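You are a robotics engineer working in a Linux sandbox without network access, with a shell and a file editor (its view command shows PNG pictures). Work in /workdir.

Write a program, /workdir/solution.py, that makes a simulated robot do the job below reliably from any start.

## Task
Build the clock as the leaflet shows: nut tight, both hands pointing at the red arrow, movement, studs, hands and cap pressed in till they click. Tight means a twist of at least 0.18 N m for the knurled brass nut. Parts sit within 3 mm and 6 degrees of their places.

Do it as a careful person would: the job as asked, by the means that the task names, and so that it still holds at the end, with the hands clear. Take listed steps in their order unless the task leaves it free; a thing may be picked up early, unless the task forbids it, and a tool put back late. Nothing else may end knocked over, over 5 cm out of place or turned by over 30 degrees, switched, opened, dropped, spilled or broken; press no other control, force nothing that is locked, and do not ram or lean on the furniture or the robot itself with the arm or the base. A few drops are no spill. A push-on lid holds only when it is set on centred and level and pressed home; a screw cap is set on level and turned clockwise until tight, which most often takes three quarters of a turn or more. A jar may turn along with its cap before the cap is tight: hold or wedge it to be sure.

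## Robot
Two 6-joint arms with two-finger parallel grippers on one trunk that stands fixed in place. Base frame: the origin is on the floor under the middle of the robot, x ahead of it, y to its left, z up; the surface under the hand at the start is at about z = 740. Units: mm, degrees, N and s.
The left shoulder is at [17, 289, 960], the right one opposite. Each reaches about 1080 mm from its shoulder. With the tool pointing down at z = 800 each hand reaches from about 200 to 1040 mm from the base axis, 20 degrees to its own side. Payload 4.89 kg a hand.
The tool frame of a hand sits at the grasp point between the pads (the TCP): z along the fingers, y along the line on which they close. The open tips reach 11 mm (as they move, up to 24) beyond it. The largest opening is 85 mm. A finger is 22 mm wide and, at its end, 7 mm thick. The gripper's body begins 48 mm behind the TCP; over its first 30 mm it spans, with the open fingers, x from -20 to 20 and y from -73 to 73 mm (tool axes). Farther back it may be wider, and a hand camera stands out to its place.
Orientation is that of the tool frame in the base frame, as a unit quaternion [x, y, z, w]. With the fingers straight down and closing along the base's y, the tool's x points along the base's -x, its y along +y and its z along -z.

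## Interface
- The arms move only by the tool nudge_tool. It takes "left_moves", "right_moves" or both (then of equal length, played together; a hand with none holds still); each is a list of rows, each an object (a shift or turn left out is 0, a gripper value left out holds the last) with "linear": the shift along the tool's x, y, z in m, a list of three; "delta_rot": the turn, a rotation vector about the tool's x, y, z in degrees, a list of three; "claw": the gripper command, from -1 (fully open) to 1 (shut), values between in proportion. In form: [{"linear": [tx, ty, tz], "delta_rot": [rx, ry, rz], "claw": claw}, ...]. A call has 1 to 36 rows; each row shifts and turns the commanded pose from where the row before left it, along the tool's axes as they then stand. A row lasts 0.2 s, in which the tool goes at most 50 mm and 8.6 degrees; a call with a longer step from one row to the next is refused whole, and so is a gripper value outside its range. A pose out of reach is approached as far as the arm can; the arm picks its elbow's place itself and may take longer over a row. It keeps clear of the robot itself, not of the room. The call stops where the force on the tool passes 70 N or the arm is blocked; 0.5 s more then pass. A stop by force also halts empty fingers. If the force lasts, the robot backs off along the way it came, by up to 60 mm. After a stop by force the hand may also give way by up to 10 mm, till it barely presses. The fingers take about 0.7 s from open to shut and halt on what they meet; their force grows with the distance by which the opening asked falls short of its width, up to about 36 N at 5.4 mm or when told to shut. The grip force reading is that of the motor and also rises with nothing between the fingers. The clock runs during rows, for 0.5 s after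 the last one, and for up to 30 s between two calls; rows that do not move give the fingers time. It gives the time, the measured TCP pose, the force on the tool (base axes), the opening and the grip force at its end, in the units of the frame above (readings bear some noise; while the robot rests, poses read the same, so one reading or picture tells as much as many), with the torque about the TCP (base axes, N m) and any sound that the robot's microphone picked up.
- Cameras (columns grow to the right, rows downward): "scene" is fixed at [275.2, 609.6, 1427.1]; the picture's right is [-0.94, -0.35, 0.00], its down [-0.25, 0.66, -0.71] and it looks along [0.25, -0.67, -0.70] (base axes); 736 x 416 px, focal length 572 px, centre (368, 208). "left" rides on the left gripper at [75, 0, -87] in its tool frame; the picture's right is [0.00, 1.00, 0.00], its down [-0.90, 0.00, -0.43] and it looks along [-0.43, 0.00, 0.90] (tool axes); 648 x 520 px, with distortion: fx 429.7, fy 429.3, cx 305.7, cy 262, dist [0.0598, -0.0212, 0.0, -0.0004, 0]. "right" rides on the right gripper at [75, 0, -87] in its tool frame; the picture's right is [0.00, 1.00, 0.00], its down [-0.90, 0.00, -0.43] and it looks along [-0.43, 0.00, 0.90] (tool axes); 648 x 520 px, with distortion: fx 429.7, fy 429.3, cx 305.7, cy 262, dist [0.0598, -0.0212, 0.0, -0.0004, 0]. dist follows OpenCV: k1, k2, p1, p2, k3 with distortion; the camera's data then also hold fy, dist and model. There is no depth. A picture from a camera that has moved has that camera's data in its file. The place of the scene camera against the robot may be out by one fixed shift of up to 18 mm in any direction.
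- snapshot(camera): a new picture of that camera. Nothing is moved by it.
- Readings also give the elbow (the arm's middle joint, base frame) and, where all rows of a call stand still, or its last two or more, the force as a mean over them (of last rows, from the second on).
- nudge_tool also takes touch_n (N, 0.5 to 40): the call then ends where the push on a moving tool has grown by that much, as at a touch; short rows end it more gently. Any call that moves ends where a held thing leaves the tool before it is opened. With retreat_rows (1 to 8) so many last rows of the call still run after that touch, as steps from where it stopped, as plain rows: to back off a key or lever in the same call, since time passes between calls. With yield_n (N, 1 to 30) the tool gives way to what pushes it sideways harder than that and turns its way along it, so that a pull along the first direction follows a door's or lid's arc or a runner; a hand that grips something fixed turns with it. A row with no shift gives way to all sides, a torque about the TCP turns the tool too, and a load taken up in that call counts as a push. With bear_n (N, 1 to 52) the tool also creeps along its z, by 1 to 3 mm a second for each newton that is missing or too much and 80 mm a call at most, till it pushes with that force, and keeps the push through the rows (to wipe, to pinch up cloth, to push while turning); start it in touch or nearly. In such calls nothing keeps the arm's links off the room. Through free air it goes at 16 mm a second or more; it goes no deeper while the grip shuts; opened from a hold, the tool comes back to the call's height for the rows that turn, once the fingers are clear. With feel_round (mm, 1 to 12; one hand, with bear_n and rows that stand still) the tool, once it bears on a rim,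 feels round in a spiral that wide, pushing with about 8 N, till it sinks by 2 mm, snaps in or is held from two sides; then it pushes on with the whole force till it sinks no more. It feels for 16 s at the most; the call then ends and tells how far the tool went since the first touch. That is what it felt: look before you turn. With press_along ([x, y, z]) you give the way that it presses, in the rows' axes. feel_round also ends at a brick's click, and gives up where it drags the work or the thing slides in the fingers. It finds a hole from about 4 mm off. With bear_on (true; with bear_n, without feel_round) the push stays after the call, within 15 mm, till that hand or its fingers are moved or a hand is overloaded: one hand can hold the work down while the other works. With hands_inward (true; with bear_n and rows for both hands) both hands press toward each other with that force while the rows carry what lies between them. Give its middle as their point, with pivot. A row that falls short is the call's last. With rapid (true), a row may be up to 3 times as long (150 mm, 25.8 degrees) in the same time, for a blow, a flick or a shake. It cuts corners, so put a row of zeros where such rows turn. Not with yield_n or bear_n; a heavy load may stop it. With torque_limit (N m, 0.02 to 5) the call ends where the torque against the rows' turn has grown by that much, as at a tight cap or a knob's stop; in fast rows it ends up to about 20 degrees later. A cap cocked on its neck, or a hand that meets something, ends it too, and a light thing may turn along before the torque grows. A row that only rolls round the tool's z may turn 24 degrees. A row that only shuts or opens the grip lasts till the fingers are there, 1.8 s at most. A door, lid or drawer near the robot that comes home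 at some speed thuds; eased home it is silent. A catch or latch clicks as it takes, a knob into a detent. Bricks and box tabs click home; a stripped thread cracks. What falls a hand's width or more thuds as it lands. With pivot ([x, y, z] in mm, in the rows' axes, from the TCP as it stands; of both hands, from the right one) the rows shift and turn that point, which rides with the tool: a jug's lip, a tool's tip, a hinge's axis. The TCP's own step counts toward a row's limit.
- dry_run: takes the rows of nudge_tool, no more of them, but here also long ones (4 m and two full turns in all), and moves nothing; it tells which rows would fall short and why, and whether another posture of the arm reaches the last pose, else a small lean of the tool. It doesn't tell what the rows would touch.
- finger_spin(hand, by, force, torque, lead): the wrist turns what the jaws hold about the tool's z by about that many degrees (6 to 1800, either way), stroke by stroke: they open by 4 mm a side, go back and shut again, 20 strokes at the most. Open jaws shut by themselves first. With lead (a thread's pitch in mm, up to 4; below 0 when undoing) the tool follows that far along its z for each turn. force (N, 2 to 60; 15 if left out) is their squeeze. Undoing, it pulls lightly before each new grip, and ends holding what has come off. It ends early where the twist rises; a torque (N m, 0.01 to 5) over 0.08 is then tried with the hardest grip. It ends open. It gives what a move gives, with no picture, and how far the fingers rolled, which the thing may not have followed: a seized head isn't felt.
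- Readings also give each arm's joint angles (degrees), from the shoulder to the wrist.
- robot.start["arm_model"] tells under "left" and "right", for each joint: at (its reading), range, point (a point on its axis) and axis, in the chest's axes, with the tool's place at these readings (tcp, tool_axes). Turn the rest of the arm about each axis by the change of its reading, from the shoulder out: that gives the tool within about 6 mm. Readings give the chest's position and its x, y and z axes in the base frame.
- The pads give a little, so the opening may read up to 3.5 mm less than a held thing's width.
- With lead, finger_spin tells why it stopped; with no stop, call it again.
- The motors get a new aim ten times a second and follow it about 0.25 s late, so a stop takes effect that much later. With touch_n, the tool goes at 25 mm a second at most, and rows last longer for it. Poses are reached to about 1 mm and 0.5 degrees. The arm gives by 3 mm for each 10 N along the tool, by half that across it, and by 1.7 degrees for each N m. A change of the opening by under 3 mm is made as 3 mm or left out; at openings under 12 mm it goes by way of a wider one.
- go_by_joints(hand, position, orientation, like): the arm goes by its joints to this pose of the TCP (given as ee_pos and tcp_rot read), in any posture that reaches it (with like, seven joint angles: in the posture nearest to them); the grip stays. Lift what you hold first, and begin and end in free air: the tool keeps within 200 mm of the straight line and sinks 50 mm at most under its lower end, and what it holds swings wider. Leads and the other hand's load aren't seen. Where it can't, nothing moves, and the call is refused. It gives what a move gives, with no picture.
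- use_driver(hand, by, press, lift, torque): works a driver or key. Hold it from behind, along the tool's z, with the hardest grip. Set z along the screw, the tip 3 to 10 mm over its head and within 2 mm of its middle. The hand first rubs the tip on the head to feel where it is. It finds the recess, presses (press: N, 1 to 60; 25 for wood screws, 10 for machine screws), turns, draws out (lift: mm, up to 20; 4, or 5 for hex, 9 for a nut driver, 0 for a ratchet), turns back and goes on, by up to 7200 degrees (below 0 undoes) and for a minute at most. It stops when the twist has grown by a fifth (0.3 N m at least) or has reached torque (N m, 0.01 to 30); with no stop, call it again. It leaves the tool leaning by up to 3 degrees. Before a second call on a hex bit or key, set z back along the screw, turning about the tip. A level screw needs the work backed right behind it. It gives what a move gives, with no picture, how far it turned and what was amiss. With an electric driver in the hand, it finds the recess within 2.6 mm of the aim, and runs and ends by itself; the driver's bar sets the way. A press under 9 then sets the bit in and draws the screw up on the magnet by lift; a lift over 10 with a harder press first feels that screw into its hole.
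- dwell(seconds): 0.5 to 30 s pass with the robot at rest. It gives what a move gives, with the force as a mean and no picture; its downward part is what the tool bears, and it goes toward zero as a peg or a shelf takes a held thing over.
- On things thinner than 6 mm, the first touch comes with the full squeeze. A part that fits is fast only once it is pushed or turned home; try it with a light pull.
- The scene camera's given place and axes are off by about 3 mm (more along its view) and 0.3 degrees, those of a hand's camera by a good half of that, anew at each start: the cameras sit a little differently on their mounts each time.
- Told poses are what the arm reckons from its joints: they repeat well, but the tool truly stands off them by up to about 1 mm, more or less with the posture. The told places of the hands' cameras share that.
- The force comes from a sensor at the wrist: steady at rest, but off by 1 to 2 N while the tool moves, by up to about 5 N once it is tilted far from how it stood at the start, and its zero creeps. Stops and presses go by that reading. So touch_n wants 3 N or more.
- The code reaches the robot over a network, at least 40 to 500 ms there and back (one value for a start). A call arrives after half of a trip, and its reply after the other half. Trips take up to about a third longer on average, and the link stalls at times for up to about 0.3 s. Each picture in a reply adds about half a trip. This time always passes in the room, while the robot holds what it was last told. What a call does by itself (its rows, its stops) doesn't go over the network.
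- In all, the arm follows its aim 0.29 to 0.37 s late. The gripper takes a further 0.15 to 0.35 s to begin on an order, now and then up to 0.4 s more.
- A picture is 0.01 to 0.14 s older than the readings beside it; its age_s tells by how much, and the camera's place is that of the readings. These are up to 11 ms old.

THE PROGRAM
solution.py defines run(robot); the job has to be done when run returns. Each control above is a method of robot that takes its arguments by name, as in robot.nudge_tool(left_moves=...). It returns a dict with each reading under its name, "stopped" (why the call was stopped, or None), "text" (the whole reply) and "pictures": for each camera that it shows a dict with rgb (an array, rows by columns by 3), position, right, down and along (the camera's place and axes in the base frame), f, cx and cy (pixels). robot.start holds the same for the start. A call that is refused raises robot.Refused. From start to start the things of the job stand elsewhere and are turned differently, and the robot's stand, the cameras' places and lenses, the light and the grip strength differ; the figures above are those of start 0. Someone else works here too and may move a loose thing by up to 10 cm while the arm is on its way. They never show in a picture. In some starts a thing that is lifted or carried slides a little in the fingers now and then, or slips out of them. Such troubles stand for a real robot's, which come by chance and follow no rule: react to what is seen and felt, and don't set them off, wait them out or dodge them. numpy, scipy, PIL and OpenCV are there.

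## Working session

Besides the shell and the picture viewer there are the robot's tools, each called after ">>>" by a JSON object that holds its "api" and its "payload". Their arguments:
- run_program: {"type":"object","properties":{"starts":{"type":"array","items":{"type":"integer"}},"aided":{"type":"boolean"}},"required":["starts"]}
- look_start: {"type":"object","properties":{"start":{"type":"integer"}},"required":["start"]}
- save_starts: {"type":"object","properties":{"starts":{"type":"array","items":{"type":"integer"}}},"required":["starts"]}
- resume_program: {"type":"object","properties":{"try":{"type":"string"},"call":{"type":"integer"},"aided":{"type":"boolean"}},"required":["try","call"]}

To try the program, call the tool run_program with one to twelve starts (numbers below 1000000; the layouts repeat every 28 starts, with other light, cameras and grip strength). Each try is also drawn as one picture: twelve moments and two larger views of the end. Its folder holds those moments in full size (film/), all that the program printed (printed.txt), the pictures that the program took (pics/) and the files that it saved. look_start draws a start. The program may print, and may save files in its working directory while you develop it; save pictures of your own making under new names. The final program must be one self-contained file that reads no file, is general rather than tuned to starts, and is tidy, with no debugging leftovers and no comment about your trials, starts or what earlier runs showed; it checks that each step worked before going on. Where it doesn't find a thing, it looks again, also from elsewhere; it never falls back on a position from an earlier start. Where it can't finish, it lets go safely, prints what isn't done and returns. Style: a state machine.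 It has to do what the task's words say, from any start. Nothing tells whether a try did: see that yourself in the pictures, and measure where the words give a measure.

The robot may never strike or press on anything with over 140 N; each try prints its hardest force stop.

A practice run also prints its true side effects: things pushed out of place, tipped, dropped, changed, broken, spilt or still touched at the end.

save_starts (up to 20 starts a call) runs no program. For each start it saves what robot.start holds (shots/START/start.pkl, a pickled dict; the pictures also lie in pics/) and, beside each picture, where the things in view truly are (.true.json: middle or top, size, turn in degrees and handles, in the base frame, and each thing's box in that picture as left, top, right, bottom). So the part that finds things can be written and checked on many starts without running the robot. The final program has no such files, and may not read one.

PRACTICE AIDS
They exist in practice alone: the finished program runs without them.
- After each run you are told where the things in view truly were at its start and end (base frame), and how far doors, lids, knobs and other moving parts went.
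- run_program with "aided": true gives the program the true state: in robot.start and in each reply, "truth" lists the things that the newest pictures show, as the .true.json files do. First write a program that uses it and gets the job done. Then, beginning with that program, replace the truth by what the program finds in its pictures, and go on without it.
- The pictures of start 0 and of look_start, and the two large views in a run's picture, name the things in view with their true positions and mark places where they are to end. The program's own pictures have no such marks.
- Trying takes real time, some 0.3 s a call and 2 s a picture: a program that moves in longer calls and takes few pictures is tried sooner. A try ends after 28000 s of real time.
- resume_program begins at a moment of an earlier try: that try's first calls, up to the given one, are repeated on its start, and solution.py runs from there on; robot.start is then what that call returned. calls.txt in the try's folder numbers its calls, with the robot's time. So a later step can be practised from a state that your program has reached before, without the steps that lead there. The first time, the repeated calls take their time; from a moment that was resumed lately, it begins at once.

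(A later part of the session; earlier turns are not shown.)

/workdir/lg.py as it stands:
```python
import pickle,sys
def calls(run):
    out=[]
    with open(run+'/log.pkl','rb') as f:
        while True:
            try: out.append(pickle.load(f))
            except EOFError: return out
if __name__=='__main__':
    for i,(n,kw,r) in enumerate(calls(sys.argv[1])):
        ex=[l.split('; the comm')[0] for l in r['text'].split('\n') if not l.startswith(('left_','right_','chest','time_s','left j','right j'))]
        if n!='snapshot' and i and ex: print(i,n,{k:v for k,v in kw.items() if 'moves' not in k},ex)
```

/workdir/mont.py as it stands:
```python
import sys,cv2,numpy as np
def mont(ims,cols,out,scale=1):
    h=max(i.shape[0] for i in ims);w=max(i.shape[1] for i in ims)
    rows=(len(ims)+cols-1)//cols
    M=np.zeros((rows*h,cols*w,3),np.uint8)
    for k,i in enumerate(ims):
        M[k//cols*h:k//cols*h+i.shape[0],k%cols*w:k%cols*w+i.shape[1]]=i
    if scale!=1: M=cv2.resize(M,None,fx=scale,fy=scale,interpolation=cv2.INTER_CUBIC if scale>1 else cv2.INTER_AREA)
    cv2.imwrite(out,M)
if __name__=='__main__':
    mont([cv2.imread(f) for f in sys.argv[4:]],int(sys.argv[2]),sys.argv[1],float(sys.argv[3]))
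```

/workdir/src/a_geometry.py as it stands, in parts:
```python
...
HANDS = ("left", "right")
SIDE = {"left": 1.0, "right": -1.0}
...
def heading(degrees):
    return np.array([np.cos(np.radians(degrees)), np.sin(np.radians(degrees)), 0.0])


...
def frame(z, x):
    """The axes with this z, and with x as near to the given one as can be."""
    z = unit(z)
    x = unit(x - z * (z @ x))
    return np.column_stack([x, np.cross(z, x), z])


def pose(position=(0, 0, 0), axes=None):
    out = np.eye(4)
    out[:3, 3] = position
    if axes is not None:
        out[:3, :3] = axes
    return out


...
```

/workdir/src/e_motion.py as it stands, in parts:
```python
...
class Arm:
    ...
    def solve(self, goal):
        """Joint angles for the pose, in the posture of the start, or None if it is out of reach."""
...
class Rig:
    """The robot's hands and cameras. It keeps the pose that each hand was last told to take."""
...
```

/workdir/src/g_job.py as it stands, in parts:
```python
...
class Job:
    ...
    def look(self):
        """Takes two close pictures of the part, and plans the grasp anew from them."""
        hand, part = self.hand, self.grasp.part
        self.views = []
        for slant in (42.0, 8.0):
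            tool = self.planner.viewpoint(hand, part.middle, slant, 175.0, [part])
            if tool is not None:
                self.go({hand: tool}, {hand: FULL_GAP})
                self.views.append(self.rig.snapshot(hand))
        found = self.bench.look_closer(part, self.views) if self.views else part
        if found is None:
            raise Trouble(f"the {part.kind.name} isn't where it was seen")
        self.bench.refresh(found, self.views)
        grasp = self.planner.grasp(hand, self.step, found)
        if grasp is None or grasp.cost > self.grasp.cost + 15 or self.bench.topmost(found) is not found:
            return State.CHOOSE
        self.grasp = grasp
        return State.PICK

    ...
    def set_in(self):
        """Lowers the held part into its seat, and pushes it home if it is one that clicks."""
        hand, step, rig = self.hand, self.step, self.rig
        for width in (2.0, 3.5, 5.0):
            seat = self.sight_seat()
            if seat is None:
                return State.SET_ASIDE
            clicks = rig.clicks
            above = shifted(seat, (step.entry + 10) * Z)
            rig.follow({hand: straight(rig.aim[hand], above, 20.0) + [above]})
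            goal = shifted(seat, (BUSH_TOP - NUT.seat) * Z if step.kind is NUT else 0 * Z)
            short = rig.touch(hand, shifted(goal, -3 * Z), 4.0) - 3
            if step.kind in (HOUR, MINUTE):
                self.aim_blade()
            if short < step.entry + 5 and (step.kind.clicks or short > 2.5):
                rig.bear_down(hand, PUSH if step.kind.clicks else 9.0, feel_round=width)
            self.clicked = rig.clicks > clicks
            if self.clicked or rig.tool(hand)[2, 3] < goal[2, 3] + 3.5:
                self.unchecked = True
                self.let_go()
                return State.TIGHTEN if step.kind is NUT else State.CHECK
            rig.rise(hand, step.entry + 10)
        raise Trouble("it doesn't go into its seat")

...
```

```bash
cd /workdir; sed -n '4,32p' runs/023_start1/notes.txt | cut -c1-170; cat > cl.py <<'E'
import sys,numpy as np
from lg import calls
from scipy.spatial.transform import Rotation as R
np.set_printoptions(precision=1,suppress=True,linewidth=200)
run,a,b=sys.argv[1],int(sys.argv[2]),int(sys.argv[3]); hands=sys.argv[4:] or ['left','right']
for i,(n,kw,r) in enumerate(calls('runs/'+run)):
    if a<=i<=b and n!='snapshot':
        o={k:v for k,v in kw.items() if 'moves' not in k}
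        for h in hands:
            if h+'_moves' in kw:
                rows=kw[h+'_moves']; s=sum(np.array(x.get('linear',[0,0,0])) for x in rows)*1000; t=sum(np.array(x.get('delta_rot',[0,0,0.])) for x in rows)
                print(i,h[0],len(rows),'sum',s,t,o,'->',np.array(r[h+'_ee_pos']),'rot',R.from_quat(r[h+'_tcp_rot']).as_euler('zyx',degrees=True),'F',np.array(r[h+'_wrist_force']),'g',r[h+'_finger_gap'],'q',np.array(r[h+'_joint angles'])[4:],str(r['stopped'])[:70])
E
python3 cl.py 023_start2 182 189
```

```text
[23]    errand G(left SET_IN c0 open19 lean0 move([773.1 184.3 739.6] t0 b21 m0.09))
[23] LOOK movement t27
[27]    look_closer move([773.4 184.6 739.5] t0 b21 m0.16) err[-1.  -1.8 -0.4] y-69 t0
[27]     G(left SET_IN c0 open19 lean0 move([773.4 184.6 739.5] t0 b21 m0.16))
[27] PICK movement t44
[29]    adjust [-0.  -0.1 -0. ] m0.12
[31]    touch -0.0 
[32]    grip left 9.6 44N
[33] SET_IN movement t54
[35]    locate_dial True [571.9  22.1 739.6] b0.2
[35]    fit_held moved [-0.4 -0.4  0.3] turn 0.7 m0.16 err[-0.2 -0.8 -0.3] y-90 t0
[37]    touch 21.5 stop
[40]    locate_dial True [572.2  22.3 739.8] b0.2
[40]    fit_held moved [0. 0. 0.] turn 0.0 m0.00
[42]    touch 21.2 stop
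[45]    locate_dial True [571.9  22.2 739.7] b0.2
[45]    fit_held moved [0. 0. 0.] turn 0.0 m0.00
[47]    touch 21.6 stop
[48] movement: it doesn't go into its seat
[48] RECOVER movement t71
[49] SET_ASIDE movement t72
[51]    touch 21.2 stop
[53] SURVEY movement t79
[64]    take_stock dial [572.3  22.7 740. ] b0.2 racks 2 rest True n=19 cov(401,67,6 t0 m0.14) mov(400,-59,8 t0 m0.04) tea(400,192,6 t180 m0.01) tea(679,160,14 t0 m0.05) 
[64]    errand G(right SET_IN c0 open19 lean0 move([399.8 -58.8 739.8] t0 b-1 m0.04))
[64] LOOK movement t90
[68]    look_closer move([399.8 -58.6 739.9] t0 b-1 m0.08) err[0.8 0.4 0. ] y-90 t0
[68]     G(right SET_IN c0 open19 lean0 move([399.8 -58.6 739.9] t0 b-1 m0.08))
[68] PICK movement t108
182 l 3 sum [-0.2 -0.2 21.6] [0. 0. 0.] {} -> [ 707.2 -110.9  802. ] rot [-140.1    0.3  179.8] F [0.6 0.4 0.6] g 20.4 q [111.8  90.   -9.8] None
183 l 5 sum [ 0.1  0.  21. ] [0. 0. 0.] {'touch_n': 4.0} -> [ 708.  -111.   783.9] rot [-140.1    0.4  179.8] F [1.3 0.5 1.3] g 20.4 q [113.6  90.1  -9.8] stopped in row 5 (left hand): the force on the tool changed by as much
184 l 4 sum [0. 0. 0.] [0. 0. 0.] {'bear_n': 30.0, 'press_along': [0.0075, -0.0027, 1.0], 'feel_round': 2.0} -> [ 707.6 -110.7  783.7] rot [-139.     0.6  179.7] F [ 5.4 -2.7  6. ] g 20.4 q [114.2  90.  -10.9] None
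185 l 1 sum [0 0 0] [0. 0. 0.] {} -> [ 707.6 -110.7  784. ] rot [-139.     0.6  179.7] F [0.6 0.3 0.5] g 30.8 q [114.1  90.  -10.9] None
186 l 3 sum [ -0.7   0.1 -55. ] [0. 0. 0.] {} -> [ 705.5 -109.9  834.1] rot [-139.5    0.4  180. ] F [ 0.3  0.3 -0.1] g 30.8 q [108.8  90.2 -10.3] None
188 l 16 sum [ 447.3  390.8 -165.1] [  0.    0.6 -40.7] {} -> [424.6 427.6 999.3] rot [179.5  -0.2 179.9] F [0.2 0.1 0.2] g 30.8 q [108.   90.  -22.3] None
188 r 16 sum [-322.4  270.3  158.1] [  0.    0.1 -19.9] {} -> [ 706.3 -111.1  840.5] rot [160.5  -0.2 179.6] F [ 1.2 -0.2 -0.4] g 0.0 q [121.1  90.3  -4.6] None
189 l 1 sum [-1.8  0.8 -0.2] [-0.  -0.1  0.2] {} -> [426.4 428.8 999.2] rot [179.5  -0.3 180. ] F [0.  0.  0.3] g 30.8 q [108.   90.1 -22.3] None
189 r 1 sum [-0.3 -0.1 -0.5] [-0.1 -0.1 -0.1] {} -> [ 706.4 -110.9  841. ] rot [ 160.1   -0.2 -179.8] F [ 1.  -0.3 -0.7] g 0.0 q [121.4  89.8  -5.2] None
```

```bash
cd /workdir; cat > show.py <<'E'
# show.py run cols scale calls... : pictures of these calls
import sys,cv2
from lg import calls
from mont import mont
L=calls('runs/'+sys.argv[1]); ims=[]
for c in sys.argv[4:]:
    im=cv2.imdecode(list(L[int(c)][2]['pictures'].values())[0]['rgb'],1)[:,:,::-1].copy()
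    cv2.putText(im,c,(10,30),0,1,(0,0,255),2); ims.append(im)
mont(ims,int(sys.argv[2]),'v/m.png',float(sys.argv[3]))
E
python3 - <<'E'
from lg import calls
print([i for i,c in enumerate(calls('runs/023_start1')) if c[0]=='snapshot'])
E
python3 show.py 023_start1 3 0.8 33 38 43 108 110 133
```

```text
[2, 3, 5, 6, 8, 9, 11, 13, 15, 17, 19, 21, 23, 25, 27, 29, 35, 40, 45, 55, 56, 58, 59, 61, 62, 64, 66, 68, 70, 76, 82, 85, 91, 93, 95, 101, 106, 108, 110, 112, 113, 115, 116, 118, 119, 121, 123, 125, 127, 133, 140, 141, 143, 144, 146, 147, 149, 151, 152, 154, 155, 157, 158, 160]Traceback (most recent call last):
  File "/workdir/show.py", line 7, in <module>
    im=cv2.imdecode(list(L[int(c)][2]['pictures'].values())[0]['rgb'],1)[:,:,::-1].copy()
                    ~~~~~~~~~~~~~~~~~~~~~~~~~~~~~~~~~~~~~~~^^^
IndexError: list index out of range
```

```bash
cd /workdir; python3 cl.py 023_start1 30 52 left; python3 show.py 023_start1 3 0.8 35 40 45 108 110 133
```

```text
30 l 1 sum [ 0.  -0.1 15. ] [-0.   0.  -0.2] {} -> [773.5 184.8 812.3] rot [-171.1    0.2  179.9] F [0.1 0.2 0. ] g 19.2 q [121.6  89.9  -1.1] None
31 l 6 sum [ 0.  -0.  29.9] [-0.  0.  0.] {'touch_n': 5.0} -> [773.  184.7 782.7] rot [-171.1    0.2  179.9] F [0.  0.3 0.4] g 19.2 q [124.6  89.9  -1.1] None
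32 l 1 sum [0 0 0] [0. 0. 0.] {} -> [773.  184.7 782.6] rot [-171.1    0.2  179.9] F [-0.1  0.3  0.2] g 9.6 q [124.6  89.9  -1.1] None
33 l 3 sum [ -0.  -0. -45.] [0. 0. 0.] {} -> [773.2 184.5 827.2] rot [-171.1    0.2  179.9] F [-0.1  0.  -0.8] g 9.6 q [120.   89.9  -1.1] None
34 l 10 sum [ 142.5 -214.    -3.7] [ 0.  -0.2 20.6] {} -> [571.4  22.8 831.1] rot [-150.5    0.1 -179.9] F [0.5 0.1 0.3] g 9.6 q [128.9  90.1  -3.6] None
36 l 3 sum [ 0.5 -0.  22. ] [ 0.  -0.  -0.6] {} -> [571.4  23.1 808.6] rot [-151.     0.4  179.9] F [ 0.   0.2 -0.1] g 6.7 q [132.4  90.1  -3.1] None
37 l 5 sum [ 0.1 -0.  21.9] [0. 0. 0.] {'touch_n': 4.0} -> [571.5  23.1 808.6] rot [-151.     0.4  179.9] F [ 0.  -0.3  1.4] g 6.7 q [132.4  90.1  -3.1] stopped in row 2 (left hand): the force on the tool changed by as much
38 l 1 sum [ -0.1   0.  -19. ] [0. 0. 0.] {} -> [571.4  23.2 827.3] rot [-150.9    0.2  179.9] F [-0.1  0.  -0.3] g 6.7 q [129.6  90.1  -3.1] None
39 l 1 sum [-0.1 -0.2 -3.6] [ 0.1  0.1 -0. ] {} -> [571.4  22.9 831.3] rot [-150.9    0.2  179.9] F [-0.3 -0.1 -1.1] g 6.7 q [129.1  90.1  -3.1] None
41 l 3 sum [-0.   0.3 21.9] [ 0. -0. -0.] {} -> [571.7  22.9 808.6] rot [-150.9    0.4 -180. ] F [ 0.6 -0.2  0.1] g 6.7 q [132.   90.1  -3.1] None
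42 l 5 sum [ 0.1  0.  21.8] [ 0.  0. -0.] {'touch_n': 4.0} -> [571.7  22.8 808.4] rot [-150.9    0.3 -179.9] F [ 0.2 -0.1  0.9] g 6.7 q [131.9  90.1  -3.1] stopped in row 2 (left hand): the force on the tool changed by as much
43 l 1 sum [ -0.1   0.1 -19. ] [0. 0. 0.] {} -> [571.8  23.2 827. ] rot [-151.    -0.   179.5] F [-0.2 -0.2 -0.2] g 6.7 q [129.6  89.6  -3.3] None
44 l 1 sum [ 0.1 -0.  -4. ] [-0.1 -0.  -0. ] {} -> [571.7  23.  831.3] rot [-151.    -0.   179.5] F [-0.2  0.3 -0.8] g 6.7 q [129.1  89.6  -3.3] None
46 l 3 sum [ 0.3 -0.2 22.1] [-0.1 -0.  -0. ] {} -> [571.8  23.2 809. ] rot [-151.     0.3 -179.9] F [ 0.4  0.2 -0.2] g 6.7 q [131.9  90.1  -3.1] None
47 l 5 sum [ 0.1 -0.1 22. ] [ 0. -0.  0.] {'touch_n': 4.0} -> [571.9  23.1 808.7] rot [-151.     0.4 -180. ] F [0.  0.1 1.1] g 6.7 q [132.   90.1  -3.1] stopped in row 2 (left hand): the force on the tool changed by as much
48 l 1 sum [ -0.1   0.1 -19. ] [0. 0. 0.] {} -> [571.4  23.  826.9] rot [-151.     0.2  179.9] F [-0.5  0.  -0.6] g 6.7 q [129.6  90.1  -3.1] None
49 l 2 sum [ -0.1   0.  -23.1] [0. 0. 0.] {} -> [571.6  23.  850.2] rot [-151.     0.2  179.9] F [-0.2  0.  -0.7] g 6.7 q [126.7  90.1  -3.1] None
50 l 7 sum [ 109.4 -156.    41.5] [0.1 0.2 1. ] {} -> [399.  -59.3 808.4] rot [-150.     0.1 -179.8] F [-0.3  0.   0. ] g 6.7 q [136.3  90.2  11.6] None
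51 l 6 sum [-0.2  0.1 29. ] [ 0.1 -0.  -0. ] {'touch_n': 4.0} -> [399.5 -58.9 800.5] rot [-150.     0.2 -179.7] F [0.3 0.  0.9] g 6.7 q [137.4  90.3  11.6] stopped in row 4 (left hand): the force on the tool changed by as much
52 l 1 sum [0 0 0] [0. 0. 0.] {} -> [399.4 -58.8 800.5] rot [-150.     0.2 -179.7] F [0.  0.4 0.1] g 18.9 q [137.4  90.2  11.6] None
```

View /workdir/v/m.png

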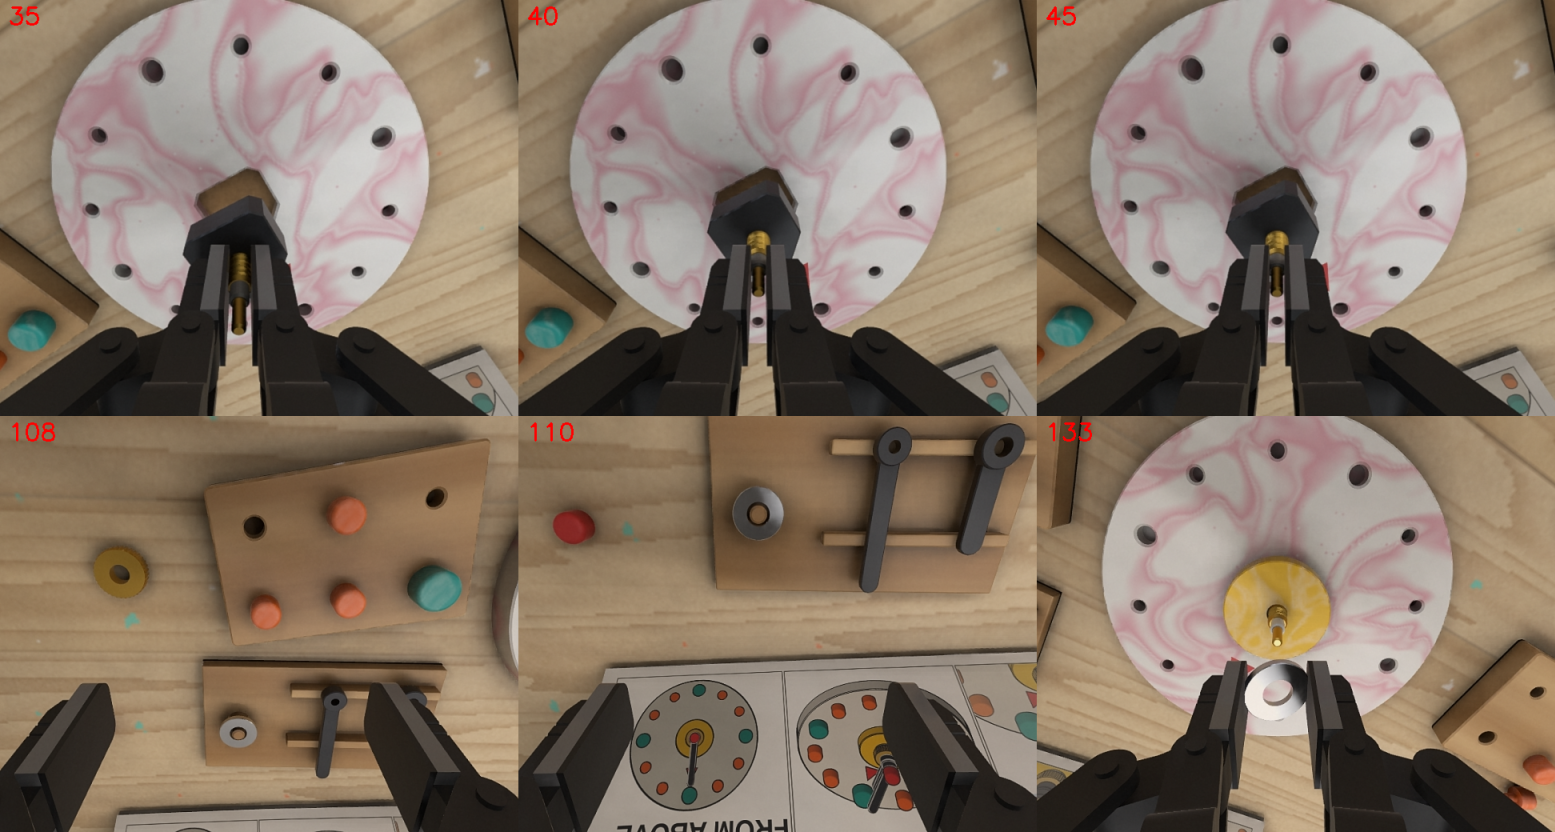

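```bash
cd /workdir; for s in 0 7; do echo == $s; grep "fit_held\|SET_IN [a-z]\|twist\|bear_down\|grip .* [0-9]*N" runs/023_start$s/notes.txt | grep -v "G(" | sed 's/it sank and bears again, or is held from two sides/sank/; s/ stud at//; s/ o.clock//; s/  */ /g; s/^\[[0-9]*\] *//; s/fit_held moved//; s/turn 0.0//; s/bear_down//' | grep -v "^grip" | paste -sd'|' | sed 's/|SET_IN/\n/g' | cut -c1-230; done; python3 cl.py 023_start1 128 138 right | cut -c1-190
cat > t.py <<'E'
from sv import *
class Rob:
    def __init__(s,run): s.start=calls(run)[0][2]
rig=Rig(Rob('runs/023_start0'))
for hand in HANDS:
  side=SIDE[hand]; arm=rig.arms[hand]
  for b,dn in ((40,-0.18),(40,0),(50,-0.18),(30,-0.18)):
    for up in (1,-1):
        axes=frame(heading(-b*side)+dn*Z,up*Z); g=pose(np.array([520,-40*side,915.])-axes[:,2]*30,axes)
        lim=arm.limits.copy(); q=arm.solve(g); arm.limits=lim*0+(-999,999); q2=arm.solve(g); arm.limits=lim
        print(hand,b,dn,up,q is not None,q2)
print(arm.limits)
E
python3 t.py
```

```text
== 0
 [ 0.2 0.1 -0.9] turn 1.2 m0.34 err[ 0.8 5.1 -5. ] y91 t45
 movement t86| [0.3 0.2 0.2] turn 0.4 m0.13 err[-0.2 0.6 0.1] y178 t0| [-0.3, -0.5, 0.0] z791.6| snap z786.8
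 cover t145| [-0.6 -0.2 -0.3]  m0.11 err[ 1.3 -1. 0.1] y81 t0| [-1.5, 0.7, -0.1] | sank z778.1
 washer t195| [0. 0. 0.]  m0.00 err[-0. 1.1 -0.1] y-66 t5| [-1.1, 0.3, 0.0] z790.8
 nut t244| [-1.1 -0.5 2. ]  m0.23|twist_nut 0.25
 teal 12 t406| [-0.3 -0.1 0.9]  m0.16 err[ 0.1 0.9 -1.4] y-90 t0| [-0.5, -0.2, 0.0] z783.6| snap z791.7
 teal 3 t462| [-0.3 -0.1 0.7]  m0.03 err[ 1.3 -0.5 -0.9] y-91 t1| [-0.4, 0.1, 0.0] z782.4| snap z791.5
 teal 6 t524| [-0.6 -0.4 0.3]  m0.03 err[ 1.9 -1.4 -1.2] y-92 t1| [-0.6, 0.2, 0.1] z782.6| snap z792.0
 teal 9 t583| [-0.4 -0.1 0.9]  m0.15 err[-0.4 0.3 -0.8] y67 t2| [-0.5, 0.1, -0.1] z783.0| snap z791.4
 orange 1 t641| [-0.5 -0.2 0.2]  m0.08 err[ 0.1 0.8 -0.8] y-75 t2| [-0.2, -0.6, 0.1] z782.9| snap z791.4
 orange 2 t698| [-0.6 0. 0.4]  m0.08 err[ 0.2 0.6 -0.9] y-30 t2| [-0.6, 0.1, -0.1] z782.9| snap z791.3| [ 0.7 -0.1 0.2]  m0.06 err[ 0.2 -0.7 0.1] y137 t45
 orange 4 t779| [-0.7 -0.1 0.3]  m0.07 err[ 0.3 0.9 -1.7] y156 t1| [-0.1, -0.6, 0.1] z781.9| snap z791.9| [ 1.2 -0.2 -0.4]  m0.06 err[ 0.3 -0.5 0.2] y102 t45
 orange 5 t857| [-0.4 0. 0.6]  m0.07 err[ 0.8 1.1 -1.8] y128 t0| [-0.3, 0.3, 0.0] z782.0| snap z791.8
== 7
SET_IN movement t69| [-0.2 0.2 0.1] turn 0.4 m0.14 err[ 1.3 -1.1 -0.1] y19 t0| [-0.3, -0.6, -0.2] z791.0| snap z787.6
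 cover t132| [-0.6 0. -0.2]  m0.09 err[ 0.9 -0. -0.2] y156 t0
 washer t164| [0. 0. 0.]  m0.00 err[-0.7 0.3 0.5] y-86 t2| [-0.9, -1.8, 0.2] | sank z791.4
 nut t201| [-2.1 -0. 1.6]  m0.15| [-1.3, -1.0, -0.3] | sank z804.4|twist_nut 0.18
 teal 12 t369| [-0.7 0.1 0.3]  m0.03 err[ 1.4 -0.6 -1.6] y5 t1| [0.0, -0.6, 0.0] z782.9| snap z792.1
 teal 3 t428| [-0.7 0.1 0.5]  m0.06 err[0.7 0.3 0.4] y31 t1| [0.5, -0.2, -7.7] | snap | sank z780.5
 teal 6 t461| [-0.9 0.4 0.3]  m0.11 err[ 1.2 1.2 -0.6] y-86 t3| [-0.6, 0.3, -0.3] z783.0| snap z792.2
 teal 9 t518| [-0.8 0.3 0.5]  m0.05 err[ 1.6 -1.4 -1.5] y-103 t1| [-0.2, -0.4, 0.0] z783.0| snap z792.0
 orange 1 t579| [-1.2 0.2 0.1]  m0.04 err[ 0.1 1.3 -0. ] y-86 t1| [-0.5, -0.1, -0.1] z784.0| snap z791.9
 orange 2 t638| [-0.8 0.1 0.2]  m0.05 err[ 1.2 -0.2 -0.3] y-104 t1| [-1.0, 0.2, -2.7] | snap | sank z780.6
 orange 4 t680| [-0.5 0.1 0.2]  m0.03 err[ 1.5 -0.2 -0.2] y-118 t0| [-0.1, -0.5, 0.0] z783.6| snap z792.2| [-0.2 -0.1 1.1]  m0.06 err[0.4 2.6 2.1] y-94 t45
 orange 5 t760| [0.2 0.1 0.8]  m0.07 err[-0.3 -0.2 0.9] y-75 t2| [-1.6, 1.6, -3.9] | snap | sank z780.7| [ 0.4 -0. -0.8]  m0.10 err[-0.1 -1.2 2.3] y76 t45
 orange 7 t819| [-0.2 0.2 0.6]  m0.20 err[0.2 0.1 0.5] y98 t1| [-0.4, -0.6, 0.0] z784.8| snap z792.0
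128 r 1 sum [-0.   0.1 14.8] [-0. -0.  0.] {} -> [ 676.1 -215.2  808.3] rot [164.9  -0.2 179.9] F [-0.2  1.1  0.2] g 34.4 q [131.1  90.1  -8.5] None
129 r 6 sum [-0.   0.1 29.9] [-0. -0.  0.] {'touch_n': 5.0} -> [ 676.5 -215.   778.2] rot [164.9  -0.2 179.9] F [1.  0.7 0.4] g 34.4 q [134.6  90.1  -8.5] None
130 r 1 sum [0 0 0] [0. 0. 0.] {} -> [ 676.4 -215.   778.1] rot [164.9  -0.2 179.9] F [0.9 0.6 0.3] g 24.0 q [134.7  90.1  -8.5] None
131 r 3 sum [  0.  -0. -45.] [0. 0. 0.] {} -> [ 675.8 -215.1  823.4] rot [164.9  -0.1 179.9] F [ 0.   0.9 -0.7] g 24.0 q [129.5  90.1  -8.4] None
132 r 8 sum [  9.4 258.  -28.1] [  0.    0.2 -15.3] {} -> [572.9  23.  851.5] rot [149.7   0.1 179.8] F [0.  0.1 0.3] g 23.7 q [123.7  90.2  -0.7] None
134 r 3 sum [-0.3 -0.  22.1] [-0.  0. -0.] {} -> [573.7  22.8 829.5] rot [149.7  -0.1 179.9] F [0.5 0.2 0.3] g 2.9 q [126.2  90.1  -0.8] None
135 r 9 sum [-0.1  0.  45. ] [-0.  0. -0.] {'touch_n': 4.0} -> [573.6  23.4 822.1] rot [149.7  -0.1 179.9] F [-0.4  1.4  0.4] g 2.9 q [127.1  90.1  -0.7] stopped in row 4 (right hand): the f
136 r 4 sum [0. 0. 0.] [0. 0. 0.] {'bear_n': 9.0, 'press_along': [-0.0025, 0.0014, 1.0], 'feel_round': 2.0} -> [573.4  23.3 821.6] rot [ 150.1    0.3 -179.9] F [2.2 3.7 7.6] g 2.9 q [127.8  
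137 r 3 sum [ -0.2  -0.1 -42. ] [0. 0. 0.] {} -> [572.6  22.3 859.4] rot [ 149.7   -0.3 -179.9] F [ 0.3  0.8 -0.1] g 2.9 q [122.6  89.9  -1. ] None
138 r 1 sum [-0.1 -0.   9.9] [ 0.   0.3 -0.1] {} -> [572.6  22.3 849.5] rot [ 149.7   -0.3 -179.9] F [-0.1  1.1  0.2] g 2.9 q [123.8  89.9  -1. ] None
left 40 -0.18 1 False [ 28.1   46.   128.63 254.21  78.29 177.86]
left 40 -0.18 -1 True [ 28.09  46.03 128.63 254.24  78.28  -2.14]
left 40 0 1 False [  27.95   54.42  124.1   268.53   77.95 -180.  ]
left 40 0 -1 False [ 27.94  54.5  124.05 268.55  77.95  -0.  ]
left 50 -0.18 1 False [ 21.14  45.9  128.95 253.25  61.64 174.42]
left 50 -0.18 -1 True [ 21.13  45.93 128.95 253.27  61.63  -5.58]
left 30 -0.18 1 False [  35.36   46.29  126.4   252.45   95.28 -179.05]
left 30 -0.18 -1 True [ 35.35  46.31 126.4  252.47  95.27   0.95]
right 40 -0.18 1 False [ 28.07  46.03 128.65 254.27  78.26 177.86]
right 40 -0.18 -1 True [ 28.09  46.   128.65 254.24  78.28  -2.14]
right 40 0 1 False [  27.92   54.46  124.11  268.58   77.91 -179.99]
right 40 0 -1 False [ 27.92  54.46 124.11 268.58  77.91   0.01]
right 50 -0.18 1 False [ 21.11  45.93 128.97 253.3   61.61 174.42]
right 50 -0.18 -1 True [ 21.1   45.83 129.05 253.27  61.59  -5.58]
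right 30 -0.18 1 False [  35.35   46.31  126.44  252.51   95.26 -179.04]
right 30 -0.18 -1 True [ 35.36  46.29 126.43 252.48  95.27   0.96]
[[-164.  164.]
 [ -89.  106.]
 [  14.  158.]
 [ -60.  267.]
 [  18.  162.]
 [-169.  169.]]
```

```bash
cd /workdir; ls; wc -l src/*; cat build.sh
```

```text
__pycache__
base.py
build.sh
cam.py
cl.py
dev.py
e1.py
ed.py
exp
fix0left.pkl
kin.py
lg.py
mont.py
nt.sh
om.py
pics
plan.py
runs
shots
show.py
solution.py
src
start0
sv.py
t.py
tab.py
v
  334 src/a_geometry.py
  297 src/b_vision.py
  140 src/c_dial.py
  254 src/d_bench.py
  238 src/e_motion.py
  272 src/f_plans.py
  418 src/g_job.py
   57 src/z_dev.py
 2010 total
#!/bin/bash
# build.sh [extra files]: dev build (RES="run call" replays a log first); build.sh final: without the harness
cd /workdir
if [ "$1" = final ]; then cat src/[a-y]*.py > solution.py; else cat src/[a-y]*.py "$@" src/z_dev.py > solution.py; fi
if [ -n "$RES" ]; then set -- $RES; sed -i "s/^_RESUME = None/_RESUME = ('$1', $2)/" solution.py; fi
python3 -m py_compile solution.py
```

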